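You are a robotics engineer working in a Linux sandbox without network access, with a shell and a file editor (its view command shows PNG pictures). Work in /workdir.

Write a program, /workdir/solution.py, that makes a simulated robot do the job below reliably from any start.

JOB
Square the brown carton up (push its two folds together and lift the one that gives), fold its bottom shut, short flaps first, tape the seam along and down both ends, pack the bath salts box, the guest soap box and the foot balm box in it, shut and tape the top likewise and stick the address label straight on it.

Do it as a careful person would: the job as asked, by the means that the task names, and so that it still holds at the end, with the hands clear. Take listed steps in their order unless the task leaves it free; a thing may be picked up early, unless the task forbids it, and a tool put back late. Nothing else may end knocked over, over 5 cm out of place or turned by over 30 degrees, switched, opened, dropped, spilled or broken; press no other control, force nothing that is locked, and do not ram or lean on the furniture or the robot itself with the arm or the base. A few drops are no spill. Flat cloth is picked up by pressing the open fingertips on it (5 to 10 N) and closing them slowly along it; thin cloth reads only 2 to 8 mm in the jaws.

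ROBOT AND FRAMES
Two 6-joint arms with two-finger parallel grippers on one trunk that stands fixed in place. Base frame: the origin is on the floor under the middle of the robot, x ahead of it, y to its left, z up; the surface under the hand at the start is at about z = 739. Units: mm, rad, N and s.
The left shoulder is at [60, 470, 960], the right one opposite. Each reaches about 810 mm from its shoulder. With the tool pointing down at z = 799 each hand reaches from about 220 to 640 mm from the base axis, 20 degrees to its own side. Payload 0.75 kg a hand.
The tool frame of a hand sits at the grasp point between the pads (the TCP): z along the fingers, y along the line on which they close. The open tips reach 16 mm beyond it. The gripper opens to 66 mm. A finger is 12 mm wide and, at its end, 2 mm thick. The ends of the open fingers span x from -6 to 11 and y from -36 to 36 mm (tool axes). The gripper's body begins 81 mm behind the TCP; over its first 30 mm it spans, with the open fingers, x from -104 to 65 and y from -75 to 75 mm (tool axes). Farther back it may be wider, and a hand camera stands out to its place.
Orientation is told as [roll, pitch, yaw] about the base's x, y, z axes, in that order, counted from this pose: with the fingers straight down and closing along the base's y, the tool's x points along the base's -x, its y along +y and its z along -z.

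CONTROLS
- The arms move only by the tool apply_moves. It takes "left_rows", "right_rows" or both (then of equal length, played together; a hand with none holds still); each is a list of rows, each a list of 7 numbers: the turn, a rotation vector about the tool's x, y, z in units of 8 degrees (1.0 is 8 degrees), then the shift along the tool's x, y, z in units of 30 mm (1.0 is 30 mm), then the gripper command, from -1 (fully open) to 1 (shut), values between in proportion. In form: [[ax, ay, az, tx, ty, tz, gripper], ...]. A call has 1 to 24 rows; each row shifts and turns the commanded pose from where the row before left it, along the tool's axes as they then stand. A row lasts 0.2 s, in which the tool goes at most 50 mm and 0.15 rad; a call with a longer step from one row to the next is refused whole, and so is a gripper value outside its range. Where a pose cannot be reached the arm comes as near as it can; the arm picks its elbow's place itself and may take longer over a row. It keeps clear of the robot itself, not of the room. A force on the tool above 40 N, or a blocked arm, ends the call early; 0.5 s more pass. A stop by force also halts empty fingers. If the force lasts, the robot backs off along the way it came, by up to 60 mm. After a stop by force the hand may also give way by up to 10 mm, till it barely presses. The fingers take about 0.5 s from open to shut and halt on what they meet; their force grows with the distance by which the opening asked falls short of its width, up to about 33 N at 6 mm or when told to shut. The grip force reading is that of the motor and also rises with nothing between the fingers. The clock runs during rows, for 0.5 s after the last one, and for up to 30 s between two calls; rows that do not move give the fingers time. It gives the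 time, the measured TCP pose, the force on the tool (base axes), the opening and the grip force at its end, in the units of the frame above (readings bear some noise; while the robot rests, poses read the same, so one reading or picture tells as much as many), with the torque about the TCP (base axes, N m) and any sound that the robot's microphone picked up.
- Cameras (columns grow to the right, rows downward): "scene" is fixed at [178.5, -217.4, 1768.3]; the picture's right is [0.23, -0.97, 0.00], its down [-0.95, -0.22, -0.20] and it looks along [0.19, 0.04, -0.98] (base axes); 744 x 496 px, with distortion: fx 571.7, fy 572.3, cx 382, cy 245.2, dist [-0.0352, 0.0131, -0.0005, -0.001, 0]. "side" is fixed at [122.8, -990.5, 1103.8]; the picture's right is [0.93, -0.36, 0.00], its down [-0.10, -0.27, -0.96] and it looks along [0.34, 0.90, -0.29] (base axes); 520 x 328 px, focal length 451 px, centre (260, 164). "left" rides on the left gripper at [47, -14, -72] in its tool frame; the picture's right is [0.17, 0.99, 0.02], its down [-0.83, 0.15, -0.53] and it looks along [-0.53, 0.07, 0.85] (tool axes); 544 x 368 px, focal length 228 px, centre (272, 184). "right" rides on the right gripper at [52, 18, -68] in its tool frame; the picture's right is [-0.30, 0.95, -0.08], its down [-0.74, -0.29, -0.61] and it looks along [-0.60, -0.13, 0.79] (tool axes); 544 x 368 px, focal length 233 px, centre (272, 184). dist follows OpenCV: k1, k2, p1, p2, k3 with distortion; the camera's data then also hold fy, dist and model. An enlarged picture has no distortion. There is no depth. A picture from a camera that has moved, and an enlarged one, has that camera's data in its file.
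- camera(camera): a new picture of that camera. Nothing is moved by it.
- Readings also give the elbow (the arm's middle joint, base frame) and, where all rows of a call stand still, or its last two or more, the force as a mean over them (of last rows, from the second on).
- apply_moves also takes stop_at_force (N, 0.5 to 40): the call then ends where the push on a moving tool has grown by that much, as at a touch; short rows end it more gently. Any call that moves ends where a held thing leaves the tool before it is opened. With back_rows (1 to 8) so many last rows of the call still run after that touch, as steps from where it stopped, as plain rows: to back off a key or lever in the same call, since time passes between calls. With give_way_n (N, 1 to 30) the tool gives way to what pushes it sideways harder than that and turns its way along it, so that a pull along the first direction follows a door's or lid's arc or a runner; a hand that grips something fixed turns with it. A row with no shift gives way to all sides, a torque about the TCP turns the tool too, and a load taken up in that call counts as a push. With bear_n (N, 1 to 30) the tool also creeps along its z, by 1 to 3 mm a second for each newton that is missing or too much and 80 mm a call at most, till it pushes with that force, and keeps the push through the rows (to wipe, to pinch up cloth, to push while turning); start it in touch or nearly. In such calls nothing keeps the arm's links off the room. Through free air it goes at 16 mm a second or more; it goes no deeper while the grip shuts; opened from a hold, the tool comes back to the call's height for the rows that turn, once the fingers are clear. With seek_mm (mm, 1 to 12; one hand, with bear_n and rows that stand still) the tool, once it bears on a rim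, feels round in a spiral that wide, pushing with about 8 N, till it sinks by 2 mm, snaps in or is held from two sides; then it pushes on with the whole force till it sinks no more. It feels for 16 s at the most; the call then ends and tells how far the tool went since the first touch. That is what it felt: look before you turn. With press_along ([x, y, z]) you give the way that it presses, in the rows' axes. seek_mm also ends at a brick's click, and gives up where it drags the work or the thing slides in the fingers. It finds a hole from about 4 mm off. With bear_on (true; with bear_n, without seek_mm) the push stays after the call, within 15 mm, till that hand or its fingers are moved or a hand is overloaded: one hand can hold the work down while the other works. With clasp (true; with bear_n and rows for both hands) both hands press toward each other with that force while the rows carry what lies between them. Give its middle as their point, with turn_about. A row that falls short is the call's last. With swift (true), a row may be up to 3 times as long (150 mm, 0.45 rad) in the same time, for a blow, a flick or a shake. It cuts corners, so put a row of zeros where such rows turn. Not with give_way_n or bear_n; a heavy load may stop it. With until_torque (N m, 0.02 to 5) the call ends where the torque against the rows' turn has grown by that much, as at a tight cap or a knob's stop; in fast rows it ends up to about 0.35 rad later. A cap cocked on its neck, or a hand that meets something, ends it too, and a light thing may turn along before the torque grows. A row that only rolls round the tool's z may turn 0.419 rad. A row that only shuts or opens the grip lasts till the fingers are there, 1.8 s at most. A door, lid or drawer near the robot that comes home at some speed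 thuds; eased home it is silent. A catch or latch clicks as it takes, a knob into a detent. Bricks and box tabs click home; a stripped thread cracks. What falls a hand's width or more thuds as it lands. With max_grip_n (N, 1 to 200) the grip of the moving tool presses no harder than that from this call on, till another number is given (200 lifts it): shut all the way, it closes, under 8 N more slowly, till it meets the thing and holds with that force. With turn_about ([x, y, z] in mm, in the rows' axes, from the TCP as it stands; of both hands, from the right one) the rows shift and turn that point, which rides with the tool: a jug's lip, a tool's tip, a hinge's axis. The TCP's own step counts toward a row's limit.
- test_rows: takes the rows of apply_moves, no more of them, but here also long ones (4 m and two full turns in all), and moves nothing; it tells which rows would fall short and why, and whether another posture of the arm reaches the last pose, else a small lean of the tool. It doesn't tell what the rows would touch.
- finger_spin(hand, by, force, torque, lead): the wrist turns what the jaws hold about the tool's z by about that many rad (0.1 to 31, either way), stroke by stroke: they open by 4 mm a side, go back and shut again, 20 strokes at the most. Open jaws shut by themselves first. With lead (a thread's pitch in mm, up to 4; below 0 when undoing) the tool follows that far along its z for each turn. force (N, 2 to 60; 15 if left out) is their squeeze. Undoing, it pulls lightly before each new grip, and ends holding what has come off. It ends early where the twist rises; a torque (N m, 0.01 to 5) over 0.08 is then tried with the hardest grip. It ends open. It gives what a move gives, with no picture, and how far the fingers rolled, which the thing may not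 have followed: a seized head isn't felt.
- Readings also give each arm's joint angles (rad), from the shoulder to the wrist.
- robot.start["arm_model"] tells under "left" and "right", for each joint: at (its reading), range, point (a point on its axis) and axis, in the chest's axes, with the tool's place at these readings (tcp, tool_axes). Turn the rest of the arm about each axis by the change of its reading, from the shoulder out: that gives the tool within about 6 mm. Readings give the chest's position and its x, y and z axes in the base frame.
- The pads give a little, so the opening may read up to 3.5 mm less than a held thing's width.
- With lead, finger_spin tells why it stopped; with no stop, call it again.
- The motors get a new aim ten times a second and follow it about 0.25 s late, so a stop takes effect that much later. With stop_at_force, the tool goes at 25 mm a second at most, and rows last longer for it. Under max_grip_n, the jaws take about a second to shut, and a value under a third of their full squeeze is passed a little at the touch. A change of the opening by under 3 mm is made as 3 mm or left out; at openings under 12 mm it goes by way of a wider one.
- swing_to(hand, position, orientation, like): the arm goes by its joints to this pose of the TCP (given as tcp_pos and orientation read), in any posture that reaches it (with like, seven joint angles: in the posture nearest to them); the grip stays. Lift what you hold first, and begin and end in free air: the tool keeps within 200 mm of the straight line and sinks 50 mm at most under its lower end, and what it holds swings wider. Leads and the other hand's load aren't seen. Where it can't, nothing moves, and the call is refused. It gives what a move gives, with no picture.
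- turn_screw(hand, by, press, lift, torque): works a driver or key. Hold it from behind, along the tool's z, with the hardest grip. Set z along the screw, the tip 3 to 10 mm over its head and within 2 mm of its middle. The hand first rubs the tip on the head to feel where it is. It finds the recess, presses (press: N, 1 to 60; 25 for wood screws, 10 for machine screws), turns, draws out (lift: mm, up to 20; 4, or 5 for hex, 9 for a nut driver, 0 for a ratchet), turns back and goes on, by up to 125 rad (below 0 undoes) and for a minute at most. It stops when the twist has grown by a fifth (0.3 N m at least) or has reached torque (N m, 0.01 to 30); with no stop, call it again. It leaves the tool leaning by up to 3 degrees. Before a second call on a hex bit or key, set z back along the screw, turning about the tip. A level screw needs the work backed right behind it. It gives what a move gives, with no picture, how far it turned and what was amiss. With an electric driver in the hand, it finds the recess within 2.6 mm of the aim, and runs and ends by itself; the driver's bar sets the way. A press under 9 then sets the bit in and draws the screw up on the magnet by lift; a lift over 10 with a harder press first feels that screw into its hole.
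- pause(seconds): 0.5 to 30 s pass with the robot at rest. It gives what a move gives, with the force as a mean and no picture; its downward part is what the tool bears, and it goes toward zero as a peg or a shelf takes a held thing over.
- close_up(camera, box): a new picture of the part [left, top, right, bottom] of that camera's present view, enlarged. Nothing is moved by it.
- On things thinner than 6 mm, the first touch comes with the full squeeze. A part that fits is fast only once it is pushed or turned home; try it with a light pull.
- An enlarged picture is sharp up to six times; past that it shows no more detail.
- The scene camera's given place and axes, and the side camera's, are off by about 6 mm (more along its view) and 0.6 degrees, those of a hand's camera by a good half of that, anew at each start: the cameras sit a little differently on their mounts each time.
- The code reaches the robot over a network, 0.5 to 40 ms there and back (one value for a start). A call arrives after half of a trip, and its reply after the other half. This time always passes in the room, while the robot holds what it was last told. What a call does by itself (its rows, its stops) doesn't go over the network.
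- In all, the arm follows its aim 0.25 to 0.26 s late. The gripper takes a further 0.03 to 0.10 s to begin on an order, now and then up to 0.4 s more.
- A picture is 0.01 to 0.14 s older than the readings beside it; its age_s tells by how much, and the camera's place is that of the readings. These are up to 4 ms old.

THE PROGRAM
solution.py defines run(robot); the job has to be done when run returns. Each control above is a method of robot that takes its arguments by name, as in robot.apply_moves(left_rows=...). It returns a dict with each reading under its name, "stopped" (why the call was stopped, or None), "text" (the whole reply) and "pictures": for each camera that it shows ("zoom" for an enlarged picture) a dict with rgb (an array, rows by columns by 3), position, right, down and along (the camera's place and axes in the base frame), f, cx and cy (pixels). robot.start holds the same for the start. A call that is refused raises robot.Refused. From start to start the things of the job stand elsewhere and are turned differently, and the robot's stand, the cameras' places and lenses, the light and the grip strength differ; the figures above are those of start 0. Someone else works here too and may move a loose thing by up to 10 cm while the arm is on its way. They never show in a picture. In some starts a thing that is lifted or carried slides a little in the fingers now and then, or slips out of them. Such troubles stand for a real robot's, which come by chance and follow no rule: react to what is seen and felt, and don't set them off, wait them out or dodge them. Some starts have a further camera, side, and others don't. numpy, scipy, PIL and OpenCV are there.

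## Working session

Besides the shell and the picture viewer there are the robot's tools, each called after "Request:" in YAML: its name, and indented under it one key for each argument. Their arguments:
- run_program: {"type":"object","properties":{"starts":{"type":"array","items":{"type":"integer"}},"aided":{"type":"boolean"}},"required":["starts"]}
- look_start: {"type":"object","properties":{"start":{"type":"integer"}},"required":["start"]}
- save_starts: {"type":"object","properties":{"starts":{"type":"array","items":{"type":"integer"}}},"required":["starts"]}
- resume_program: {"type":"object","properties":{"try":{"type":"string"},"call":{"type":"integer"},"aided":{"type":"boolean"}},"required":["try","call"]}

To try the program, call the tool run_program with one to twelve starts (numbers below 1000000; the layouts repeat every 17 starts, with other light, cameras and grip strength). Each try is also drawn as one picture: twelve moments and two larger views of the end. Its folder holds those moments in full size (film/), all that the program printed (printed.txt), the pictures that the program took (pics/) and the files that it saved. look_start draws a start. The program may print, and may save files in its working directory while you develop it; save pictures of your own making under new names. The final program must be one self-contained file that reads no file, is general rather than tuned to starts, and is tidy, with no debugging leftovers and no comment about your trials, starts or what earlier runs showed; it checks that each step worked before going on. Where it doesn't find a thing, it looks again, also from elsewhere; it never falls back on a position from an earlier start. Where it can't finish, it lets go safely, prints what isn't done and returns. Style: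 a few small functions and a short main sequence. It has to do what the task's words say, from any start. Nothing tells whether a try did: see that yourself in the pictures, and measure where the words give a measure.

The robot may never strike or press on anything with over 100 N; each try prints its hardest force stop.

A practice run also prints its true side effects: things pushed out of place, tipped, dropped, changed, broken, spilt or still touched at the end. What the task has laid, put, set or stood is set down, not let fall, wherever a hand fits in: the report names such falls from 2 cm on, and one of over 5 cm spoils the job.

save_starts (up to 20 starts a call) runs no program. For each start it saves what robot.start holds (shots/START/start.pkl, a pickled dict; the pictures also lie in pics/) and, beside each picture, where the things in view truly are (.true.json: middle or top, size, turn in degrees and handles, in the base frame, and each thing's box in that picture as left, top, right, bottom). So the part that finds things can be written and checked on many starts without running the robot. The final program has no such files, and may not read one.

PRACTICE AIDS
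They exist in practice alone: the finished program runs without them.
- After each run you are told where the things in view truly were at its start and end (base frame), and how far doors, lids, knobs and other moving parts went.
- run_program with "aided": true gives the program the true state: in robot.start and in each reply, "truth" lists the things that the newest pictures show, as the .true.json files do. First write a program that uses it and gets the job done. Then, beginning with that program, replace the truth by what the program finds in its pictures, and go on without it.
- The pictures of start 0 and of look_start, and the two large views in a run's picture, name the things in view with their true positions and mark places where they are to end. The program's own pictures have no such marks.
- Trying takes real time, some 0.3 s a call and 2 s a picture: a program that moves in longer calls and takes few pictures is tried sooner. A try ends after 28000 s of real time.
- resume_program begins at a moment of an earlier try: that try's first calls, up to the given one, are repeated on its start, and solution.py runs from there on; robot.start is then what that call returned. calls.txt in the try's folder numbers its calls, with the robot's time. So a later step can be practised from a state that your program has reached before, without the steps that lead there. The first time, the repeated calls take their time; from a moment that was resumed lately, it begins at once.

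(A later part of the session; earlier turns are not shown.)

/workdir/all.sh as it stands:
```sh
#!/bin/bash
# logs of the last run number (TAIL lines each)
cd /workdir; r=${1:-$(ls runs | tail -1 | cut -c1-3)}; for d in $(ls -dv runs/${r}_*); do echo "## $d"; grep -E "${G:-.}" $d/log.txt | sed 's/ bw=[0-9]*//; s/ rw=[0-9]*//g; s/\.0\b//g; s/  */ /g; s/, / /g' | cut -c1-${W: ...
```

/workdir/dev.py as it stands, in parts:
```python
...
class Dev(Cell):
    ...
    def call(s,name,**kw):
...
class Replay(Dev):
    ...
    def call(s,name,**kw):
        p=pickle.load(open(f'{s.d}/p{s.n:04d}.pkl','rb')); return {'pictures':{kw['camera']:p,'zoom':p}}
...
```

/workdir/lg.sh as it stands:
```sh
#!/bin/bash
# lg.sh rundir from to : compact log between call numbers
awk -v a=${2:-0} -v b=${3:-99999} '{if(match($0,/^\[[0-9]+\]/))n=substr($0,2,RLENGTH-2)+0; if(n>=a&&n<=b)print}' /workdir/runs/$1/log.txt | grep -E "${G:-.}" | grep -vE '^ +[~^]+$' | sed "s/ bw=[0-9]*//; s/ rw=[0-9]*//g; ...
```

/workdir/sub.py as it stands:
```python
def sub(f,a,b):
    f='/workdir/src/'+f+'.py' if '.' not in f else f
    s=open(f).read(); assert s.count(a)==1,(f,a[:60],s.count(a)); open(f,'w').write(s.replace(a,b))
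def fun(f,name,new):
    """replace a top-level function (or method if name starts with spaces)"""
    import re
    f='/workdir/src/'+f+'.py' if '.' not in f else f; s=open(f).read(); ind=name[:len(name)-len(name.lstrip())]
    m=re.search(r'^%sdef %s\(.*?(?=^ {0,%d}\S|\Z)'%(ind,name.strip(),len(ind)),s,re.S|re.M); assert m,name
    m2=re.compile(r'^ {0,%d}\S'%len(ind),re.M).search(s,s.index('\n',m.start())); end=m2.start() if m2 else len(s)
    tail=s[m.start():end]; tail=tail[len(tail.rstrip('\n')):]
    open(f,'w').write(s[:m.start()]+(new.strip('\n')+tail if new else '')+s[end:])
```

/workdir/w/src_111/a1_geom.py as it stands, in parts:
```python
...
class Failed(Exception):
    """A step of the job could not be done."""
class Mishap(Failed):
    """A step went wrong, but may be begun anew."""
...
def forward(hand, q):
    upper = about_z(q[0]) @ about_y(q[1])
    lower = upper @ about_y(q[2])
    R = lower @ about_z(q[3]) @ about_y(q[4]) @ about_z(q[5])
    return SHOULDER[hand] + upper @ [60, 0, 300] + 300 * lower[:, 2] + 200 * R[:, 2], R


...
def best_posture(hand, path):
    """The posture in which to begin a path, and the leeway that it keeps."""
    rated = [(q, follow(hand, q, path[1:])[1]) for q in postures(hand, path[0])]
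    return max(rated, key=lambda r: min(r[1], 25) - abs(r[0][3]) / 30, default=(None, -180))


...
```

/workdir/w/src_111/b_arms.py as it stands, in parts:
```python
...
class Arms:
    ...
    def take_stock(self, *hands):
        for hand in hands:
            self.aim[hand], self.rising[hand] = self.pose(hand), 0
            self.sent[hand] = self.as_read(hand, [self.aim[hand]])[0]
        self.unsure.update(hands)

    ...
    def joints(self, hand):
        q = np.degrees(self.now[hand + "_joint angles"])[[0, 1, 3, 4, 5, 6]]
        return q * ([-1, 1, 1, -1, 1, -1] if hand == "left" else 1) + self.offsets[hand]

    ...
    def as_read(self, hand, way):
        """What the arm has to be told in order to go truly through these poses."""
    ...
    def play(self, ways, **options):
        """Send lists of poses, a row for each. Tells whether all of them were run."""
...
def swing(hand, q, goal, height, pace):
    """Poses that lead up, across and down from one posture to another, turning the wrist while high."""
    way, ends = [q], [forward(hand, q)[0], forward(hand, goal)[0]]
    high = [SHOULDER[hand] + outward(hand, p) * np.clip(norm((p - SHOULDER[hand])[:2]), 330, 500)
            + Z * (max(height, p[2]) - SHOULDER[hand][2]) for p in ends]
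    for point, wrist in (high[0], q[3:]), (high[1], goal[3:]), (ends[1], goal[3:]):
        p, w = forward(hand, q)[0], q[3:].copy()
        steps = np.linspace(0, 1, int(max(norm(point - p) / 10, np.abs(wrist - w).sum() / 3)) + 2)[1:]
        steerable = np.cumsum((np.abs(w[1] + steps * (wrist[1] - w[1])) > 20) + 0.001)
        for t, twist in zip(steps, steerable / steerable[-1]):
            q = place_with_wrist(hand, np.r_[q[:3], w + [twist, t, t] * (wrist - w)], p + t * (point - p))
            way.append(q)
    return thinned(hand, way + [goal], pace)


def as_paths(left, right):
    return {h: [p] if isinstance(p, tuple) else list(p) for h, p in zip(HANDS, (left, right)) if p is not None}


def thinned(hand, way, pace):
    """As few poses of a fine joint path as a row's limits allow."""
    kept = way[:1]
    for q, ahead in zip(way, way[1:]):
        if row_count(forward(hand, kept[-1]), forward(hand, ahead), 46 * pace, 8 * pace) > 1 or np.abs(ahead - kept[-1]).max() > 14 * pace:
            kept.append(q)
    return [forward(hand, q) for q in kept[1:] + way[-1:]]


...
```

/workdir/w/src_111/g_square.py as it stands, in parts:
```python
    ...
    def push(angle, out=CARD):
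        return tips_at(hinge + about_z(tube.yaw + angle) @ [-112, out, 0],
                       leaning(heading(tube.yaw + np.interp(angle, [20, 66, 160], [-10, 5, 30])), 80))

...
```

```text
truly, at the end (base frame, mm): brown carton middle [349.0, -227.0, 867.0], turned -46.0 degrees; bath salts box middle [381.0, 323.0, 761.0], turned -179.0 degrees; brown carton inside top [404.0, -173.0, 911.0], turned -46.0 degrees; guest soap box middle [384.0, 227.0, 756.0], turned -3.0 degrees; foot balm box middle [259.0, 169.0, 759.0], turned -47.0 degrees; address label middle [525.0, 125.0, 815.0], turned -76.0 degrees; brown carton right bottom flap middle [456.0, -227.0, 913.0], turned to 90.8 degrees (shut 90.0, open 0.0); brown carton right wall middle [483.0, -254.0, 867.0], turned to 88.9 degrees (shut 90.0, open 0.0); brown carton back bottom flap middle [434.0, -148.0, 917.0], turned to 90.4 degrees (shut 90.0, open 0.0); brown carton front bottom flap middle [376.0, -200.0, 917.0], turned to 90.3 degrees (shut 90.0, open 0.0); brown carton back wall middle [461.0, -122.0, 867.0], turned to 91.1 degrees (shut 90.0, open 0.0); brown carton left bottom flap middle [353.0, -122.0, 913.0], turned to 90.9 degrees (shut 90.0, open 0.0); brown carton right top flap middle [482.0, -254.0, 782.0], turned to 0.3 degrees (shut 90.0, open 0.0); brown carton front top flap middle [349.0, -226.0, 778.0], turned to 0.9 degrees (shut 90.0, open 0.0); brown carton back top flap middle [460.0, -122.0, 778.0], turned to 1.5 degrees (shut 90.0, open 0.0); brown carton left wall middle [327.0, -94.0, 867.0], turned to 88.9 degrees (shut 90.0, open 0.0)
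truly, parts that move: brown carton left bottom flap turns from 90 (shut) to 0 (open) degrees: 0 at the start, -0.6 to 151.6 on the way, 90.9 at the end; brown carton front bottom flap turns from 90 (shut) to 0 (open) degrees: 0 at the start, -0.1 to 90.4 on the way, 90.3 at the end; brown carton left wall turns from 90 (shut) to 0 (open) degrees: 2 at the start, 2 to 135 on the way, 88.9 at the end; brown carton back bottom flap turns from 90 (shut) to 0 (open) degrees: 0 at the start, -4.2 to 90.4 on the way, 90.4 at the end; brown carton back wall turns from 90 (shut) to 0 (open) degrees: 178 at the start, 45 to 178 on the way, 91.1 at the end; brown carton right bottom flap turns from 90 (shut) to 0 (open) degrees: -0 at the start, -0.1 to 151.6 on the way, 90.8 at the end; brown carton left top flap turns from 90 (shut) to 0 (open) degrees: 0 at the start, -0.1 to 0.2 on the way, -0.1 at the end; brown carton front top flap turns from 90 (shut) to 0 (open) degrees: 0 at the start, -2.7 to 1.7 on the way, 0.9 at the end

start 21: the program ran to its end; ended at 631 s after 327 calls; force stops 0; side effects: none; picture: runs/111_start21/film.png
truly, at the start (base frame, mm): bath salts box middle [356.0, 174.0, 763.0], turned -98.0 degrees; brown carton inside top [448.0, -141.0, 820.0], turned -125.0 degrees; guest soap box middle [463.0, 300.0, 758.0], turned 178.0 degrees; foot balm box middle [367.0, 39.0, 761.0], turned -101.0 degrees; address label middle [503.0, 50.0, 817.0], turned -100.0 degrees; brown carton back bottom flap middle [325.0, -238.0, 752.0], turned to 0.0 degrees (shut 90.0, open 0.0); brown carton right bottom flap middle [308.0, -269.0, 746.0], turned to -0.0 degrees (shut 90.0, open 0.0); brown carton front bottom flap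 middle [412.0, -115.0, 743.0], turned to 0.0 degrees (shut 90.0, open 0.0); brown carton left bottom flap middle [435.0, -89.0, 750.0], turned to 0.0 degrees (shut 90.0, open 0.0); label feeder middle [529.0, 46.0, 779.0], turned -100.0 degrees; brown carton back wall middle [398.0, -289.0, 752.0], turned to 178.0 degrees (shut 90.0, open 0.0); brown carton left wall middle [505.0, -138.0, 750.0], turned to 2.0 degrees (shut 90.0, open 0.0); brown carton back top flap middle [470.0, -340.0, 752.0], turned to 0.0 degrees (shut 90.0, open 0.0); brown carton front top flap middle [557.0, -218.0, 743.0], turned to 0.0 degrees (shut 90.0, open 0.0); brown carton left top flap middle [574.0, -187.0, 750.0], turned to 0.0 degrees (shut 90.0, open 0.0)
truly, at the end (base frame, mm): brown carton middle [343.0, -224.0, 868.0], turned -48.0 degrees; bath salts box middle [420.0, 381.0, 763.0], turned 180.0 degrees; brown carton inside top [400.0, -172.0, 912.0], turned -48.0 degrees; guest soap box middle [463.0, 300.0, 758.0], turned 178.0 degrees; foot balm box middle [457.0, 200.0, 761.0], turned 90.0 degrees; address label middle [503.0, 50.0, 817.0], turned -100.0 degrees; red tape gun middle [479.0, -597.0, 770.0], turned -45.0 degrees
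truly, parts that move: brown carton back bottom flap turns from 90 (shut) to 0 (open) degrees: 0 at the start, -3.7 to 22.1 on the way, 12.1 at the end; brown carton right bottom flap turns from 90 (shut) to 0 (open) degrees: -0 at the start, -0.7 to 149.8 on the way, 89 at the end; brown carton front bottom flap turns from 90 (shut) to 0 (open) degrees: 0 at the start, -0.1 to 90.3 on the way, 52 at the end; brown carton left bottom flap turns from 90 (shut) to 0 (open) degrees: 0 at the start, 0 to 149.8 on the way, 89.2 at the end; brown carton back wall turns from 90 (shut) to 0 (open) degrees: 178 at the start, 45 to 178 on the way, 92.6 at the end; brown carton left wall turns from 90 (shut) to 0 (open) degrees: 2 at the start, 2 to 135 on the way, 87.4 at the end; brown carton back top flap turns from 90 (shut) to 0 (open) degrees: 0 at the start, 0 to 3.1 on the way, 0.4 at the end; brown carton front top flap turns from 90 (shut) to 0 (open) degrees: 0 at the start, -0.8 to 1.6 on the way, 1.4 at the end

start 22: the program ran to its end; ended at 756 s after 381 calls; force stops 0; side effects: none; picture: runs/111_start22/film.png
truly, at the start (base frame, mm): brown carton middle [502.0, -165.0, 736.0], turned -89.0 degrees; bath salts box middle [459.0, 61.0, 754.0], turned 167.0 degrees; brown carton inside top [457.0, -166.0, 812.0], turned -89.0 degrees; guest soap box middle [629.0, 200.0, 749.0], turned -11.0 degrees; foot balm box middle [427.0, 206.0, 752.0], turned 76.0 degrees; address label middle [619.0, 83.0, 809.0], turned -106.0 degrees; brown carton front bottom flap middle [413.0, -167.0, 736.0], turned to 0.0 degrees (shut 90.0, open 0.0); brown carton left bottom flap middle [416.0, -132.0, 742.0], turned to 0.0 degrees (shut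 90.0, open 0.0); brown carton back bottom flap middle [417.0, -317.0, 745.0], turned to 0.0 degrees (shut 90.0, open 0.0); brown carton left wall middle [501.0, -130.0, 742.0], turned to 2.0 degrees (shut 90.0, open 0.0); brown carton right bottom flap middle [421.0, -352.0, 738.0], turned to -0.0 degrees (shut 90.0, open 0.0); brown carton back wall middle [505.0, -315.0, 745.0], turned to 178.0 degrees (shut 90.0, open 0.0); brown carton right wall middle [506.0, -350.0, 738.0], turned to 2.0 degrees (shut 90.0, open 0.0); brown carton left top flap middle [586.0, -128.0, 742.0], turned to 0.0 degrees (shut 90.0, open 0.0); brown carton front top flap middle [591.0, -163.0, 736.0], turned to 0.0 degrees (shut 90.0, open 0.0); brown carton back top flap middle [594.0, -313.0, 745.0], turned to 0.0 degrees (shut 90.0, open 0.0)
truly, at the end (base frame, mm): brown carton middle [467.0, -122.0, 786.0], turned -51.0 degrees; bath salts box middle [412.0, -144.0, 795.0], turned 131.0 degrees; brown carton inside top [407.0, -171.0, 742.0], turned -51.0 degrees; guest soap box middle [629.0, 200.0, 749.0], turned -11.0 degrees; foot balm box middle [427.0, 206.0, 752.0], turned 76.0 degrees; address label middle [619.0, 83.0, 809.0], turned -106.0 degrees; red tape gun middle [488.0, -595.0, 763.0], turned -48.0 degrees
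truly, parts that move: brown carton front bottom flap turns from 90 (shut) to 0 (open) degrees: 0 at the start, -0.1 to 90.4 on the way, 90.2 at the end; brown carton left bottom flap turns from 90 (shut) to 0 (open) degrees: 0 at the start, -0.6 to 153.8 on the way, 90 at the end; brown carton back bottom flap turns from 90 (shut) to 0 (open) degrees: 0 at the start, -4.2 to 90.4 on the way, 90.3 at the end; brown carton left wall turns from 90 (shut) to 0 (open) degrees: 2 at the start, 2 to 135 on the way, 87.4 at the end; brown carton right bottom flap turns from 90 (shut) to 0 (open) degrees: -0 at the start, -0.2 to 153 on the way, 90 at the end; brown carton back wall turns from 90 (shut) to 0 (open) degrees: 178 at the start, 45 to 178 on the way, 92.6 at the end; brown carton right wall turns from 90 (shut) to 0 (open) degrees: 2 at the start, 2 to 135 on the way, 87.4 at the end; brown carton left top flap turns from 90 (shut) to 0 (open) degrees: 0 at the start, -0.1 to 0 on the way, -0.1 at the end

start 23: the program ran to its end; ended at 766 s after 395 calls; force stops 0; side effects: none; picture: runs/111_start23/film.png
truly, at the start (base frame, mm): brown carton middle [452.0, -114.0, 748.0], turned -101.0 degrees; bath salts box middle [458.0, 103.0, 766.0], turned 2.0 degrees; brown carton inside top [408.0, -105.0, 825.0], turned -101.0 degrees; guest soap box middle [444.0, 351.0, 761.0], turned 78.0 degrees; foot balm box middle [525.0, 187.0, 764.0], turned 13.0 degrees; address label middle [653.0, 134.0, 822.0], turned -60.0 degrees; brown carton left bottom flap middle [376.0, -63.0, 755.0], turned to 0.0 degrees (shut 90.0, open 0.0); brown carton front bottom flap middle [365.0, -96.0, 748.0], turned to 0.0 degrees (shut 90.0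, open 0.0); brown carton left wall middle [459.0, -79.0, 755.0], turned to 2.0 degrees (shut 90.0, open 0.0); brown carton back bottom flap middle [335.0, -243.0, 757.0], turned to 0.0 degrees (shut 90.0, open 0.0); brown carton back wall middle [422.0, -261.0, 757.0], turned to 178.0 degrees (shut 90.0, open 0.0); brown carton left top flap middle [542.0, -96.0, 755.0], turned to 0.0 degrees (shut 90.0, open 0.0); brown carton front top flap middle [539.0, -132.0, 748.0], turned to 0.0 degrees (shut 90.0, open 0.0); brown carton back top flap middle [509.0, -278.0, 757.0], turned to 0.0 degrees (shut 90.0, open 0.0)
truly, at the end (base frame, mm): brown carton middle [472.0, -116.0, 799.0], turned -52.0 degrees; bath salts box middle [412.0, -141.0, 772.0], turned 37.0 degrees; brown carton inside top [411.0, -163.0, 754.0], turned -52.0 degrees; guest soap box middle [444.0, 351.0, 761.0], turned 78.0 degrees; foot balm box middle [525.0, 187.0, 764.0], turned 13.0 degrees; address label middle [653.0, 134.0, 822.0], turned -60.0 degrees; red tape gun middle [458.0, -518.0, 775.0], turned 1.0 degrees
truly, parts that move: brown carton left bottom flap turns from 90 (shut) to 0 (open) degrees: 0 at the start, 0 to 147.9 on the way, 89.9 at the end; brown carton front bottom flap turns from 90 (shut) to 0 (open) degrees: 0 at the start, -0.1 to 90.3 on the way, 90.2 at the end; brown carton left wall turns from 90 (shut) to 0 (open) degrees: 2 at the start, 2 to 135 on the way, 87.4 at the end; brown carton back bottom flap turns from 90 (shut) to 0 (open) degrees: 0 at the start, -4.1 to 90.3 on the way, 90.3 at the end; brown carton back wall turns from 90 (shut) to 0 (open) degrees: 178 at the start, 45 to 178 on the way, 92.6 at the end; brown carton left top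 flap turns from 90 (shut) to 0 (open) degrees: 0 at the start, -0.2 to 0 on the way, -0.2 at the end; brown carton front top flap turns from 90 (shut) to 0 (open) degrees: 0 at the start, -1 to 2.3 on the way, 0.4 at the end; brown carton back top flap turns from 90 (shut) to 0 (open) degrees: 0 at the start, 0 to 2.6 on the way, 1.3 at the end

start 24: the program ran to its end; ended at 1429 s after 699 calls; force stops 9, the hardest at 51 N; side effects: none; picture: runs/111_start24/film.png
truly, at the start (base frame, mm): brown carton middle [434.0, -194.0, 733.0], turned -83.0 degrees; bath salts box middle [392.0, 104.0, 750.0], turned -117.0 degrees; brown carton inside top [390.0, -200.0, 810.0], turned -83.0 degrees; guest soap box middle [255.0, 130.0, 745.0], turned 160.0 degrees; foot balm box middle [461.0, 235.0, 748.0], turned 50.0 degrees; address label middle [550.0, 89.0, 806.0], turned -101.0 degrees; brown carton left bottom flap middle [346.0, -170.0, 739.0], turned to 0.0 degrees (shut 90.0, open 0.0); brown carton front bottom flap middle [346.0, -205.0, 733.0], turned to 0.0 degrees (shut 90.0, open 0.0); brown carton left wall middle [430.0, -160.0, 739.0], turned to 2.0 degrees (shut 90.0, open 0.0); label feeder middle [575.0, 85.0, 769.0], turned -101.0 degrees; brown carton back bottom flap middle [364.0, -354.0, 742.0], turned to 0.0 degrees (shut 90.0, open 0.0); brown carton left top flap middle [514.0, -149.0, 739.0], turned to 0.0 degrees (shut 90.0, open 0.0); brown carton back wall middle [453.0, -343.0, 742.0], turned to 178.0 degrees (shut 90.0, open 0.0); brown carton front top flap middle [522.0, -184.0, 733.0], turned to 0.0 degrees (shut 90.0, open 0.0); brown carton right bottom flap middle [372.0, -388.0, 735.0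], turned to -0.0 degrees (shut 90.0, open 0.0); brown carton back top flap middle [541.0, -332.0, 742.0], turned to 0.0 degrees (shut 90.0, open 0.0)
truly, at the end (base frame, mm): brown carton middle [475.0, -138.0, 783.0], turned -54.0 degrees; bath salts box middle [413.0, -165.0, 756.0], turned -144.0 degrees; brown carton inside top [413.0, -183.0, 739.0], turned -54.0 degrees; guest soap box middle [460.0, -211.0, 752.0], turned 34.0 degrees; foot balm box middle [429.0, -174.0, 791.0], turned 34.0 degrees; address label middle [550.0, 89.0, 806.0], turned -101.0 degrees; brown carton right top flap middle [458.0, -245.0, 830.0], turned to 90.0 degrees (shut 90.0, open 0.0); brown carton left top flap middle [372.0, -125.0, 830.0], turned to 90.3 degrees (shut 90.0, open 0.0); brown carton right wall middle [481.0, -275.0, 784.0], turned to 88.0 degrees (shut 90.0, open 0.0); brown carton left wall middle [348.0, -95.0, 784.0], turned to 88.0 degrees (shut 90.0, open 0.0); brown carton front top flap middle [444.0, -160.0, 834.0], turned to 90.3 degrees (shut 90.0, open 0.0); brown carton back top flap middle [385.0, -210.0, 834.0], turned to 90.3 degrees (shut 90.0, open 0.0); brown carton right bottom flap middle [458.0, -245.0, 737.0], turned to 89.7 degrees (shut 90.0, open 0.0); brown carton back wall middle [355.0, -233.0, 784.0], turned to 92.0 degrees (shut 90.0, open 0.0); brown carton left bottom flap middle [372.0, -125.0, 737.0], turned to 89.7 degrees (shut 90.0, open 0.0); brown carton front bottom flap middle [444.0, -160.0, 733.0], turned to 90.0 degrees (shut 90.0, open 0.0)
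truly, parts that move: brown carton left bottom flap turns from 90 (shut) to 0 (open) degrees: 0 at the start, -1 to 150.3 on the way, 89.7 at the end; brown carton front bottom flap turns from 90 (shut) to 0 (open) degrees: 0 at the start, -0.1 to 90.3 on the way, 90 at the end; brown carton left wall turns from 90 (shut) to 0 (open) degrees: 2 at the start, 2 to 135 on the way, 88 at the end; brown carton back bottom flap turns from 90 (shut) to 0 (open) degrees: 0 at the start, -4.4 to 90.3 on the way, 90 at the end; brown carton left top flap turns from 90 (shut) to 0 (open) degrees: 0 at the start, -0.8 to 151.1 on the way, 90.3 at the end; brown carton back wall turns from 90 (shut) to 0 (open) degrees: 178 at the start, 45 to 178 on the way, 92 at the end; brown carton front top flap turns from 90 (shut) to 0 (open) degrees: 0 at the start, -1.5 to 90.3 on the way, 90.3 at the end; brown carton right bottom flap turns from 90 (shut) to 0 (open) degrees: -0 at the start, -0.3 to 150.2 on the way, 89.7 at the end

start 25: the program ran to its end; ended at 773 s after 404 calls; force stops 0; side effects: none; picture: runs/111_start25/film.png
truly, at the start (base frame, mm): brown carton middle [495.0, -66.0, 741.0], turned -76.0 degrees; bath salts box middle [458.0, 141.0, 758.0], turned -160.0 degrees; brown carton inside top [451.0, -77.0, 818.0], turned -76.0 degrees; guest soap box middle [328.0, 153.0, 754.0], turned -63.0 degrees; foot balm box middle [361.0, 325.0, 756.0], turned 5.0 degrees; address label middle [503.0, 329.0, 814.0], turned -91.0 degrees; label feeder middle [529.0, 328.0, 777.0], turned -91.0 degrees; brown carton left bottom flap middle [404.0, -53.0, 747.0], turned to 0.0 degrees (shut 90.0, open 0.0); brown carton front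 bottom flap middle [408.0, -88.0, 741.0], turned to 0.0 degrees (shut 90.0, open 0.0); brown carton left wall middle [486.0, -32.0, 747.0], turned to 2.0 degrees (shut 90.0, open 0.0); brown carton back bottom flap middle [445.0, -233.0, 750.0], turned to 0.0 degrees (shut 90.0, open 0.0); brown carton left top flap middle [569.0, -11.0, 747.0], turned to 0.0 degrees (shut 90.0, open 0.0); brown carton right bottom flap middle [457.0, -266.0, 744.0], turned to -0.0 degrees (shut 90.0, open 0.0); brown carton back wall middle [531.0, -212.0, 750.0], turned to 178.0 degrees (shut 90.0, open 0.0); brown carton front top flap middle [581.0, -45.0, 741.0], turned to 0.0 degrees (shut 90.0, open 0.0)
truly, at the end (base frame, mm): brown carton middle [477.0, -107.0, 792.0], turned -51.0 degrees; bath salts box middle [380.0, 84.0, 758.0], turned -135.0 degrees; brown carton inside top [418.0, -156.0, 747.0], turned -51.0 degrees; guest soap box middle [328.0, 153.0, 754.0], turned -63.0 degrees; foot balm box middle [361.0, 325.0, 756.0], turned 5.0 degrees; address label middle [503.0, 329.0, 814.0], turned -91.0 degrees
truly, parts that move: brown carton left bottom flap turns from 90 (shut) to 0 (open) degrees: 0 at the start, -0.1 to 150.9 on the way, 90 at the end; brown carton front bottom flap turns from 90 (shut) to 0 (open) degrees: 0 at the start, -0.1 to 90.3 on the way, 90.3 at the end; brown carton left wall turns from 90 (shut) to 0 (open) degrees: 2 at the start, 2 to 135 on the way, 87.5 at the end; brown carton back bottom flap turns from 90 (shut) to 0 (open) degrees: 0 at the start, -3.7 to 90.4 on the way, 90.3 at the end; brown carton left top flap turns from 90 (shut) to 0 (open) degrees: 0 at the start, 0 to 0 on the way, -0 at the end; brown carton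 right bottom flap turns from 90 (shut) to 0 (open) degrees: -0 at the start, -0.3 to 150 on the way, 90 at the end; brown carton back wall turns from 90 (shut) to 0 (open) degrees: 178 at the start, 45 to 178 on the way, 92.5 at the end; brown carton front top flap turns from 90 (shut) to 0 (open) degrees: 0 at the start, -2 to 1.4 on the way, 0.4 at the end

start 27: the program ran to its end; ended at 828 s after 409 calls; force stops 0; side effects: gift carton back top is still touched; gift carton right top is still touched; gift salts is still touched; guest soap box was let fall 3 cm into its place; picture: runs/111_start27/film.png
truly, at the start (base frame, mm): brown carton middle [427.0, -240.0, 732.0], turned -96.0 degrees; bath salts box middle [400.0, -50.0, 750.0], turned -159.0 degrees; brown carton inside top [382.0, -235.0, 809.0], turned -96.0 degrees; guest soap box middle [377.0, 179.0, 745.0], turned -82.0 degrees; foot balm box middle [347.0, 63.0, 748.0], turned 11.0 degrees; address label middle [553.0, -10.0, 806.0], turned -91.0 degrees; brown carton back bottom flap middle [322.0, -379.0, 741.0], turned to 0.0 degrees (shut 90.0, open 0.0); brown carton back wall middle [410.0, -389.0, 741.0], turned to 178.0 degrees (shut 90.0, open 0.0); brown carton front bottom flap middle [338.0, -230.0, 732.0], turned to 0.0 degrees (shut 90.0, open 0.0); brown carton left bottom flap middle [346.0, -196.0, 739.0], turned to 0.0 degrees (shut 90.0, open 0.0); brown carton left wall middle [430.0, -205.0, 739.0], turned to 2.0 degrees (shut 90.0, open 0.0); brown carton right bottom flap middle [322.0, -415.0, 735.0], turned to -0.0 degrees (shut 90.0, open 0.0); brown carton right wall middle [406.0, -424.0, 735.0], turned to 2.0 degrees (shut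 90.0, open 0.0); brown carton back top flap middle [498.0, -399.0, 741.0], turned to 0.0 degrees (shut 90.0, open 0.0); brown carton front top flap middle [515.0, -250.0, 732.0], turned to 0.0 degrees (shut 90.0, open 0.0); brown carton left top flap middle [515.0, -215.0, 739.0], turned to 0.0 degrees (shut 90.0, open 0.0)
truly, at the end (base frame, mm): brown carton middle [334.0, -678.0, 1005.0], turned -89.0 degrees; bath salts box middle [302.0, -667.0, 1036.0], turned 167.0 degrees; brown carton inside top [245.0, -679.0, 1002.0], turned -89.0 degrees; guest soap box middle [284.0, -754.0, 982.0], turned -173.0 degrees; foot balm box middle [385.0, 278.0, 748.0], turned 1.0 degrees; address label middle [553.0, -10.0, 806.0], turned -91.0 degrees; brown carton right wall middle [267.0, -799.0, 1018.0], turned to 87.5 degrees (shut 90.0, open 0.0); brown carton right bottom flap middle [243.0, -754.0, 985.0], turned to 89.7 degrees (shut 90.0, open 0.0); brown carton front bottom flap middle [276.0, -674.0, 979.0], turned to 90.0 degrees (shut 90.0, open 0.0); brown carton right top flap middle [308.0, -816.0, 1090.0], turned to -4.9 degrees (shut 90.0, open 0.0); brown carton back bottom flap middle [208.0, -688.0, 1013.0], turned to 90.0 degrees (shut 90.0, open 0.0); brown carton back wall middle [198.0, -700.0, 1075.0], turned to 92.5 degrees (shut 90.0, open 0.0); brown carton front top flap middle [376.0, -693.0, 1081.0], turned to -1.5 degrees (shut 90.0, open 0.0); brown carton back top flap middle [239.0, -715.0, 1152.0], turned to -2.0 degrees (shut 90.0, open 0.0); brown carton left bottom flap middle [244.0, -609.0, 1013.0], turned to 89.7 degrees (shut 90.0, open 0.0); brown carton left wall middle [264.0, -580.0, 1062.0], turned to 87.5 degrees (shut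 90.0, open 0.0)
truly, parts that move: brown carton back bottom flap turns from 90 (shut) to 0 (open) degrees: 0 at the start, -4 to 90.4 on the way, 90 at the end; brown carton back wall turns from 90 (shut) to 0 (open) degrees: 178 at the start, 45 to 178 on the way, 92.5 at the end; brown carton front bottom flap turns from 90 (shut) to 0 (open) degrees: 0 at the start, -0.7 to 90.4 on the way, 90 at the end; brown carton left bottom flap turns from 90 (shut) to 0 (open) degrees: 0 at the start, -0.8 to 151.4 on the way, 89.7 at the end; brown carton left wall turns from 90 (shut) to 0 (open) degrees: 2 at the start, 2 to 135 on the way, 87.5 at the end; brown carton right bottom flap turns from 90 (shut) to 0 (open) degrees: -0 at the start, -0.1 to 153.2 on the way, 89.7 at the end; brown carton right wall turns from 90 (shut) to 0 (open) degrees: 2 at the start, 2 to 135 on the way, 87.5 at the end; brown carton back top flap turns from 90 (shut) to 0 (open) degrees: 0 at the start, -2.9 to 3.4 on the way, -2 at the end

start 28: the program ran to its end; ended at 1356 s after 650 calls; force stops 0; side effects: none; picture: runs/111_start28/film.png
truly, at the start (base frame, mm): brown carton middle [336.0, -249.0, 732.0], turned -101.0 degrees; bath salts box middle [402.0, -29.0, 750.0], turned 160.0 degrees; brown carton inside top [293.0, -241.0, 809.0], turned -101.0 degrees; guest soap box middle [421.0, 235.0, 745.0], turned -19.0 degrees; foot balm box middle [350.0, 124.0, 748.0], turned -23.0 degrees; address label middle [570.0, -74.0, 806.0], turned -67.0 degrees; brown carton back wall middle [307.0, -396.0, 741.0], turned to 178.0 degrees (shut 90.0, open 0.0); brown carton back top flap middle [394.0, -414.0, 741.0], turned to 0.0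 degrees (shut 90.0, open 0.0); brown carton front top flap middle [424.0, -267.0, 732.0], turned to 0.0 degrees (shut 90.0, open 0.0); brown carton left top flap middle [427.0, -232.0, 739.0], turned to 0.0 degrees (shut 90.0, open 0.0); brown carton left wall middle [343.0, -215.0, 739.0], turned to 2.0 degrees (shut 90.0, open 0.0); label feeder middle [594.0, -64.0, 768.0], turned -67.0 degrees; brown carton back bottom flap middle [220.0, -379.0, 741.0], turned to 0.0 degrees (shut 90.0, open 0.0); brown carton front bottom flap middle [249.0, -232.0, 732.0], turned to 0.0 degrees (shut 90.0, open 0.0); brown carton left bottom flap middle [260.0, -198.0, 739.0], turned to 0.0 degrees (shut 90.0, open 0.0); red tape gun middle [354.0, -632.0, 759.0], turned 3.0 degrees
truly, at the end (base frame, mm): brown carton middle [394.0, -173.0, 783.0], turned -56.0 degrees; bath salts box middle [333.0, -198.0, 756.0], turned 35.0 degrees; brown carton inside top [330.0, -216.0, 738.0], turned -56.0 degrees; guest soap box middle [379.0, -244.0, 752.0], turned -148.0 degrees; foot balm box middle [346.0, -202.0, 792.0], turned -146.0 degrees; address label middle [570.0, -74.0, 806.0], turned -67.0 degrees; label feeder middle [594.0, -64.0, 768.0], turned -67.0 degrees; brown carton front top flap middle [362.0, -195.0, 833.0], turned to 90.3 degrees (shut 90.0, open 0.0); brown carton left top flap middle [291.0, -156.0, 829.0], turned to 90.9 degrees (shut 90.0, open 0.0); brown carton front bottom flap middle [362.0, -195.0, 732.0], turned to 90.0 degrees (shut 90.0, open 0.0); brown carton right top flap middle [372.0, -280.0, 829.0], turned to 90.1 degrees (shut 90.0, open 0.0); brown carton back top flap middle [301.0, -242.0, 833.0], turned to 90.3 degrees (shut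 90.0, open 0.0); brown carton left wall middle [269.0, -125.0, 783.0], turned to 88.1 degrees (shut 90.0, open 0.0); brown carton right wall middle [394.0, -311.0, 783.0], turned to 88.1 degrees (shut 90.0, open 0.0); brown carton left bottom flap middle [291.0, -156.0, 736.0], turned to 89.7 degrees (shut 90.0, open 0.0); brown carton back bottom flap middle [301.0, -242.0, 732.0], turned to 90.0 degrees (shut 90.0, open 0.0)
truly, parts that move: brown carton back wall turns from 90 (shut) to 0 (open) degrees: 178 at the start, 45 to 178 on the way, 91.9 at the end; brown carton back top flap turns from 90 (shut) to 0 (open) degrees: 0 at the start, 0 to 90.4 on the way, 90.3 at the end; brown carton front top flap turns from 90 (shut) to 0 (open) degrees: 0 at the start, -1.3 to 90.4 on the way, 90.3 at the end; brown carton left top flap turns from 90 (shut) to 0 (open) degrees: 0 at the start, -0.4 to 151.6 on the way, 90.9 at the end; brown carton left wall turns from 90 (shut) to 0 (open) degrees: 2 at the start, 2 to 135 on the way, 88.1 at the end; brown carton back bottom flap turns from 90 (shut) to 0 (open) degrees: 0 at the start, -4.2 to 90.3 on the way, 90 at the end; brown carton front bottom flap turns from 90 (shut) to 0 (open) degrees: 0 at the start, -0.4 to 90.3 on the way, 90 at the end; brown carton left bottom flap turns from 90 (shut) to 0 (open) degrees: 0 at the start, 0 to 149.3 on the way, 89.7 at the end

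start 30: the program ran to its end; ended at 1243 s after 620 calls; force stops 0; side effects: none; picture: runs/111_start30/film.png
truly, at the start (base frame, mm): brown carton middle [388.0, -121.0, 735.0], turned -95.0 degrees; bath salts box middle [596.0, 294.0, 753.0], turned -7.0 degrees; brown carton inside top [344.0, -117.0, 812.0], turned -95.0 degrees; guest soap box middle [368.0, 133.0, 748.0], turned 150.0 degrees; foot balm box middle [485.0, 114.0, 751.0], turned 17.0 degrees; address label middle [632.0, 103.0, 808.0], turned -123.0 degrees; brown carton back wall middle [374.0, -270.0, 744.0], turned to 178.0 degrees (shut 90.0, open 0.0); brown carton back bottom flap middle [285.0, -262.0, 744.0], turned to 0.0 degrees (shut 90.0, open 0.0); brown carton left wall middle [391.0, -86.0, 742.0], turned to 2.0 degrees (shut 90.0, open 0.0); brown carton front bottom flap middle [300.0, -113.0, 735.0], turned to 0.0 degrees (shut 90.0, open 0.0); brown carton back top flap middle [462.0, -279.0, 744.0], turned to 0.0 degrees (shut 90.0, open 0.0); brown carton left bottom flap middle [307.0, -78.0, 742.0], turned to 0.0 degrees (shut 90.0, open 0.0); brown carton front top flap middle [476.0, -130.0, 735.0], turned to 0.0 degrees (shut 90.0, open 0.0); brown carton left top flap middle [476.0, -94.0, 742.0], turned to 0.0 degrees (shut 90.0, open 0.0); label feeder middle [654.0, 89.0, 771.0], turned -123.0 degrees; red tape gun middle [508.0, -493.0, 762.0], turned -38.0 degrees
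truly, at the end (base frame, mm): brown carton middle [462.0, -122.0, 786.0], turned -51.0 degrees; bath salts box middle [401.0, -153.0, 759.0], turned -139.0 degrees; brown carton inside top [403.0, -171.0, 741.0], turned -51.0 degrees; guest soap box middle [454.0, -192.0, 755.0], turned 40.0 degrees; foot balm box middle [420.0, -153.0, 795.0], turned 39.0 degrees; address label middle [431.0, -165.0, 838.0], turned -141.0 degrees; red tape gun middle [513.0, -496.0, 762.0], turned -39.0 degrees
truly, parts that move: brown carton back wall turns from 90 (shut) to 0 (open) degrees: 178 at the start, 45 to 178 on the way, 91.6 at the end; brown carton back bottom flap turns from 90 (shut) to 0 (open) degrees: 0 at the start, -3.8 to 90.3 on the way, 90 at the end; brown carton left wall turns from 90 (shut) to 0 (open) degrees: 2 at the start, 2 to 135 on the way, 88.4 at the end; brown carton front bottom flap turns from 90 (shut) to 0 (open) degrees: 0 at the start, -0.1 to 90.3 on the way, 90 at the end; brown carton back top flap turns from 90 (shut) to 0 (open) degrees: 0 at the start, 0 to 90.4 on the way, 90.2 at the end; brown carton left bottom flap turns from 90 (shut) to 0 (open) degrees: 0 at the start, -0.5 to 149.3 on the way, 89.7 at the end; brown carton front top flap turns from 90 (shut) to 0 (open) degrees: 0 at the start, -0.9 to 90.4 on the way, 90.3 at the end; brown carton left top flap turns from 90 (shut) to 0 (open) degrees: 0 at the start, -0.6 to 151.8 on the way, 91 at the end
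```

```bash
cd /workdir && G='== done|Failed|Error|MISHAP|shown|stopped|out of reach|leant|label' TAIL=7 W=170 ./all.sh 111 | grep -v "raise \|done 0"
```

```text
## runs/111_start17
[563] STOP ['stopped in row 1 (right hand): the held thing left the tool; the commanded pose is now the measured one']
[662] shown [np.float64(0.7619047619047619) np.float64(0) np.float64(1)]
[662] MISHAP shut_and_tape dev.Mishap: the tape does not cover the seam and both ends ['shut_and_tape']
[683] STOP ['stopped in row 1 (right hand): the force on the tool passed its limit at 49 N (the readings are from after the stop); the commanded pose is now the measured 
[707] STOP ['stopped in row 1 (right hand): the force on the tool passed its limit at 53 N (the readings are from after the stop); the commanded pose is now the measured 
dev.Failed: a place is out of reach
## runs/111_start18
[74] STOP ['stopped in row 7 (right hand): the held thing left the tool; the commanded pose is now the measured one']
[74] MISHAP move_gun dev.Mishap: a thing slipped out of the fingers ['move_gun' 'pick_gun' 'move' 'move' 'play']
[179] == done 1 repeated [ 405. -175. -50.]
 for i in range(max(first,b.n>0),last): STEPS[i](b); b.park(); b.say('== done',i,STEPS[i].__name__,np.r_[b.workplace.middle[:2],b.workplace.yaw] if i in(1,3) else '')
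dev.Failed: the long flaps would not fold
## runs/111_start19
[728] MISHAP shut_and_tape dev.Mishap: the tape does not cover the seam and both ends ['shut_and_tape']
[753] STOP ['stopped in row 1 (right hand): the force on the tool passed its limit at 42 N (the readings are from after the stop); the commanded pose is now the measured 
[828] shown [np.float64(0.23809523809523808) np.float64(0) np.float64(0)]
[828] MISHAP shut_and_tape dev.Mishap: the tape does not cover the seam and both ends ['shut_and_tape']
[853] STOP ['stopped in row 4 (right hand): the force on the tool passed its limit at 40 N (the readings are from after the stop); the commanded pose is now the measured 
dev.Mishap: an arm was stopped on its way
## runs/111_start20
[342] == done 2 seal 
[344] STOP ["left hand out of reach approached as far as the arm can: row 15 (row 15: the arm can't take that pose from this posture; short by 30 mm and 0.07 rad)"]
[345] STOP ["left hand out of reach approached as far as the arm can: row 1 (row 1: the arm can't take that pose from this posture; short by 19 mm and 0.07 rad)"]
[346] STOP ["left hand out of reach approached as far as the arm can: row 1 (row 1: the arm can't take that pose from this posture; short by 39 mm and 0.14 rad)"]
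 for i in range(max(first,b.n>0),last): STEPS[i](b); b.park(); b.say('== done',i,STEPS[i].__name__,np.r_[b.workplace.middle[:2],b.workplace.yaw] if i in(1,3) else '')
dev.Mishap: an arm was stopped on its way
## runs/111_start21
[171] == done 1 repeated [ 405. -175. -48.]
[312] STOP ["left hand out of reach approached as far as the arm can: row 14 (row 14: the arm can't take that pose from this posture; short by 9 mm and 0.035 rad)"]
[323] STOP ["left hand out of reach approached as far as the arm can: row 8 (row 8: the arm can't take that pose from this posture; short by 41 mm and 0.105 rad)"]
[324] STOP ["left hand out of reach approached as far as the arm can: row 1 (row 1: the arm can't take that pose from this posture; short by 42 mm and 0.087 rad)"]
 for i in range(max(first,b.n>0),last): STEPS[i](b); b.park(); b.say('== done',i,STEPS[i].__name__,np.r_[b.workplace.middle[:2],b.workplace.yaw] if i in(1,3) else '')
dev.Failed: the long flaps would not fold
## runs/111_start22
[160] == done 1 repeated [ 405. -175. -50.]
[216] STOP ['stopped in row 1 (right hand): the held thing left the tool; the commanded pose is now the measured one']
[304] shown [np.float64(1) np.float64(1) np.float64(1)]
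[304] == done 2 seal 
[326] == done 3 turn_over [ 405. -175. -52.]
dev.Failed: the bath salts box is not to be seen
## runs/111_start23
[206] STOP ['stopped in row 1 (right hand): the held thing left the tool; the commanded pose is now the measured one']
[296] shown [np.float64(1) np.float64(1) np.float64(1)]
[296] == done 2 seal 
[313] == done 3 turn_over [ 415. -165. -50.]
 for i in range(max(first,b.n>0),last): STEPS[i](b); b.park(); b.say('== done',i,STEPS[i].__name__,np.r_[b.workplace.middle[:2],b.workplace.yaw] if i in(1,3) else '')
dev.Failed: the guest soap box is out of reach
## runs/111_start24
[672] STOP ["left hand out of reach approached as far as the arm can: row 1 (row 1: the arm can't take that pose from this posture; short by 22 mm and 0.105 rad)"]
[680] STOP ['stopped in row 1 (right hand): the force on the tool passed its limit at 50 N (the readings are from after the stop); the commanded pose is now the measured 
[686] STOP ["left hand out of reach approached as far as the arm can: row 11 (row 11: the arm can't take that pose from this posture; short by 38 mm and 0.122 rad)"]
[694] STOP ['stopped in row 1 (right hand): the force on the tool passed its limit at 51 N (the readings are from after the stop); the commanded pose is now the measured 
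[699] TEPS[i](b); b.park(); b.say('== done',i,STEPS[i].__name__,np.r_[b.workplace.middle[:2],b.workplace.yaw] if i in(1,3) else '')
dev.Failed: the carton would not stay in its place
## runs/111_start25
[181] STOP ['stopped in row 1 (right hand): the held thing left the tool; the commanded pose is now the measured one']
[291] shown [np.float64(1) np.float64(1) np.float64(1)]
[291] == done 2 seal 
[311] == done 3 turn_over [ 415. -165. -50.]
 for i in range(max(first,b.n>0),last): STEPS[i](b); b.park(); b.say('== done',i,STEPS[i].__name__,np.r_[b.workplace.middle[:2],b.workplace.yaw] if i in(1,3) else '')
dev.Failed: the bath salts box is out of reach
## runs/111_start27
[206] STOP ['stopped in row 1 (right hand): the held thing left the tool; the commanded pose is now the measured one']
[304] shown [np.float64(1) np.float64(1) np.float64(1)]
[304] == done 2 seal 
[322] STOP ["left hand out of reach approached as far as the arm can: row 9 (row 9: the arm can't take that pose from this posture; short by 35 mm and 0.087 rad)"]
[324] == done 3 turn_over [ 405. -175. -52.]
dev.Failed: a place is out of reach
## runs/111_start28
[592] == done 5 seal 
 for i in range(max(first,b.n>0),last): STEPS[i](b); b.park(); b.say('== done',i,STEPS[i].__name__,np.r_[b.workplace.middle[:2],b.workplace.yaw] if i in(1,3) else '')
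 File "/workdir/src/l_label.py" line 83 in stick_label
 lay = take_label(cell)
 File "/workdir/src/l_label.py" line 78 in take_label
dev.Failed: the label could not be taken
## runs/111_start30
[483] STOP ['stopped in row 1 (right hand): the held thing left the tool; the commanded pose is now the measured one']
[584] shown [np.float64(1) np.float64(1) np.float64(1)]
[584] == done 5 seal 
[597] label (array([-10.4 -4.2 0. ]) np.float64(0.3477368729829243))
[619] label lies [11.1 0.7 0. ] -0.5
[619] == done 6 stick_label 
[620] == done 7 return_gun 
```

```bash
cd /workdir && export OMP_NUM_THREADS=1; python3 w/h.py 111_start20 342 346 l; python3 w/h.py 111_start21 311 313 l;  python3 w/h.py 111_start21 322 325 l; python3 w/h.py 111_start27 321 323 l; python3 w/h.py 111_start24 670 673 l; sed -n '/^LIMITS/,/^def postures/p' src/a1_geom.py; grep -n "PARK" src/d_calibrate.py
```

```text
342 l [ 302  642 1019] e [ 2  2 -1] 0 F [4 3 1] q [ 35 -11 107   0  84  35] w 65.7
344 l [ 299  193 1054] e [0 0 0] 0 F [-3  1 -2] q [-49 -33 145 -38   0  -6] w 0.0
345 l [ 299  193 1054] e [0 0 0] 0 F [-3  2 -1] q [-49 -33 144 -39   0  -5] w 0.0
346 l [ 299  191 1054] e [0 0 0] 0 F [-2  2  0] q [-49 -33 144 -39   0  -5] w 0.0
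312 l [ 316  211 1048] e [0 0 0] 0 F [-4  3 -2] q [-45 -33 145   3   0 -42] w 0.0
313 l [ 339  -53 1010] e [-1 -8 12] 1 F [-3  5  2] q [-62  18 113   0 -36 -70] w 0.0
322 l [315 -76 999] e [-2  1  0] 0 F [ 1  1 -4] q [-67  21 110 -13 -35 -60] w 0.0
323 l [ 294  181 1050] e [0 0 0] 0 F [ 3 -4  0] q [-51 -31 144 -20  -2 -24] w 0.0
324 l [ 295  183 1050] e [0 0 0] 0 F [ 3 -4  0] q [-51 -31 144 -21  -2 -24] w 0.0
325 l [ 301  643 1019] e [ 1  3 -1] 1 F [4 3 3] q [ 36 -11 107  -1  84  36] w 0.0
321 l [319 -67 969] e [ 0 -1 -2] 0 F [ 2 -6 -4] q [-64  24 113  -1 -40  21] w 0.0
322 l [ 304  209 1048] e [0 0 0] 0 F [ 3 -4 -1] q [-47 -35 147  -6  -2  31] w 0.0
323 l [ 300  641 1023] e [-1  1  3] 1 F [4 2 2] q [ 36 -12 107  -1  85  36] w 0.0
670 l [330 -63 922] e [1 1 7] 1 F [ 2 -5 -5] q [-63  31 113  -1 -49 -70] w 0.0
671 l [ 311  241 1054] e [0 0 0] 0 F [ 3 -3  1] q [-42 -39 150  16  -3 -50] w 0.0
672 l [ 311  243 1053] e [0 0 0] 0 F [ 3 -2 -1] q [-41 -40 150  18  -2 -52] w 0.0
673 l [ 300  640 1019] e [ 0  0 -1] 1 F [4 3 2] q [ 36 -12 108  -1  84  36] w 0.0
LIMITS = np.array([[-175, 175], [-104, 70], [2, 178], [-175, 175], [-105, 126], [-175, 175]])


def about_y(a):
    return np.array([[cos(a), 0, sin(a)], [0, 1, 0], [-sin(a), 0, cos(a)]])


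def about_z(a):
    return np.array([[cos(a), -sin(a), 0], [sin(a), cos(a), 0], [0, 0, 1]])


def outward(hand, point):
    """The level direction from a shoulder to a point."""
    return heading(bearing(point - SHOULDER[hand]))


def forward(hand, q):
    upper = about_z(q[0]) @ about_y(q[1])
    lower = upper @ about_y(q[2])
    R = lower @ about_z(q[3]) @ about_y(q[4]) @ about_z(q[5])
    return SHOULDER[hand] + upper @ [60, 0, 300] + 300 * lower[:, 2] + 200 * R[:, 2], R


def postures(hand, pose):
5:PARK = {"left": tips_at([300, 640, 1020], DOWN), "right": tips_at([290, -740, 1020], DOWN)}
```

```bash
cd /workdir && export OMP_NUM_THREADS=1; python3 - <<'E'
from sub import *
fun('b_arms','    reach','''
    def swing_to(self, hand, q):
        """Go by the joints to a posture close by; this also settles any doubt about the arm's aim."""
        (p, R), = self.as_read(hand, [forward(hand, q)])
        with contextlib.suppress(self.robot.Refused):
            reply = self.call("swing_to", hand=hand, position=p.tolist(), orientation=Rotation.from_matrix(R @ DOWN).as_euler("xyz").tolist(),
                              like=np.insert(np.radians(q - self.offsets[hand]) * SENSE[hand], 2, 0).tolist())
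            self.aim[hand], self.sent[hand] = forward(hand, q), (p, R)
            self.unsure.discard(hand)
            self.take_stock(*HANDS * bool(reply["stopped"]))

    def reach(self, left=None, right=None, height=1060, **widths):
        """Go through free air to where paths begin, in postures that suit the whole paths."""
        self.grip.update({h[:-6]: 1 - w / 33 for h, w in widths.items()})
        goals = {h: best_posture(h, path) for h, path in as_paths(left, right).items()}
        if min(room for _, room in goals.values()) < 0:
            raise Failed("a place is out of reach")

        def way(hand):
            return swing(hand, self.joints(hand), goals[hand][0], height, 0.5 if self.push[hand].any() else 1)

        for _ in range(3):
            if self.play({h: [forward(h, q) for q in way(h) + [goals[h][0]] * 2] for h in goals}):
                for hand in self.unsure & set(goals):
                    self.swing_to(hand, goals[hand][0])
                return
            for hand in goals:
                if abs(self.joints(hand)[4]) < 12:  # rows can't steer a straight wrist
                    self.swing_to(hand, next(q for q in way(hand) if abs(q[4]) >= min(20, abs(goals[hand][0][4]))))
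        raise Mishap("an arm was stopped on its way")
''')
sub('b_arms','''        return q * ([-1, 1, 1, -1, 1, -1] if hand == "left" else 1) + self.offsets[hand]''','''        return q * SENSE[hand] + self.offsets[hand]''')
sub('b_arms','''10.4])
''','''10.4])
SENSE = {"left": np.array([-1, 1, 1, -1, 1, -1]), "right": np.ones(6)}
''')
sub('b_arms','''    return [forward(hand, q) for q in kept[1:] + way[-1:]]''','''    return kept[1:] + way[-1:]''')
sub('b_arms','"""As few poses of a fine joint path','"""As few postures of a fine path')
sub('b_arms','"""Poses that lead up, across and down from one posture to another,','"""Postures that lead up, across and down from one to another,')
E
grep -n "swing(\|thinned(" src/*.py dev.py | cut -c1-100; for s in 18 21; do G='near|bent|far|held|seen|STOP' W=150 ./lg.sh 111_start$s 255 | cut -c1-150; done
```

```text
src/b_arms.py:156:            return swing(hand, self.joints(hand), goals[hand][0], height, 0.5 if s
src/b_arms.py:184:def swing(hand, q, goal, height, pace):
src/b_arms.py:196:    return thinned(hand, way + [goal], pace)
src/b_arms.py:203:def thinned(hand, way, pace):
[259] bent 55 [25 22 52] bbf=19 fbf=52 ftf=2 | [358 -240 859 -49 89]
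[261] far [12 8 8] bbf=37 fbf=52 | [359 -243 859 -49 90]
[265] seen 1 [413 -192 -48 87 51 91 32 89] [92] [413 -192 859] | [354 -241 859 -48 90]
[272] bent -2 [26 29 50] bbf=31 fbf=52 | [352 -243 859 -48 90]
[274] far [11 9 10] bbf=48 fbf=52
[278] seen 1 [403 -191 -47 87 52 93 33 89] [87] [402 -192 859] | [344 -242 859 -47 90]
[284] bent 0 [24 24 51] bbf=32 fbf=52 | [342 -245 859 -47 90]
[286] far [10 10 10] bbf=48 fbf=52
[289] seen 1 [390 -192 -46 87 51 93 34 91] [88] [390 -192 859] | [332 -243 859 -47 90]
[299] seen 1 [407 -175 -51 87 52 87 33 88] [91] [407 -175 859] | [345 -221 859 -51 90]
[261] seen 1 [406 -175 -48 86 52 92 13 90] [93] [402 -175 868] | [343 -224 868 -48 90]
[268] bent 17 [24 25 53] bbf=20 fbf=52 | [338 -229 868 -49 90]
[270] far [15 4 -18] bbf=12 fbf=52 ftf=2
[273] seen 2 [432 -147 -49 86 51 90 14 88] [89] [425 -150 873] | [369 -194 868 -49 90]
[299] seen 1 [406 -172 -48 87 51 90 14 89] [92] [403 -172 868] | [344 -221 868 -48 90]
[306] bent 17 [24 26 53] bbf=22 fbf=52 | [340 -225 868 -48 90]
[308] far [15 2 -20] bbf=12 fbf=52 ftf=2
[311] seen 1 [426 -144 -48 86 52 90 14 88] [92] [420 -147 872] | [364 -193 868 -48 90]
[312] STOP ["left hand out of reach approached as far as the arm can: row 14 (row 14: the arm can't take that pose from this posture; short by 9 mm an
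[323] STOP ["left hand out of reach approached as far as the arm can: row 8 (row 8: the arm can't take that pose from this posture; short by 41 mm and
[324] STOP ["left hand out of reach approached as far as the arm can: row 1 (row 1: the arm can't take that pose from this posture; short by 42 mm and
[327] seen 1 [405 -174 -48 86 51 90 13 89] [92] [402 -174 868] | [343 -224 868 -48 90]
```

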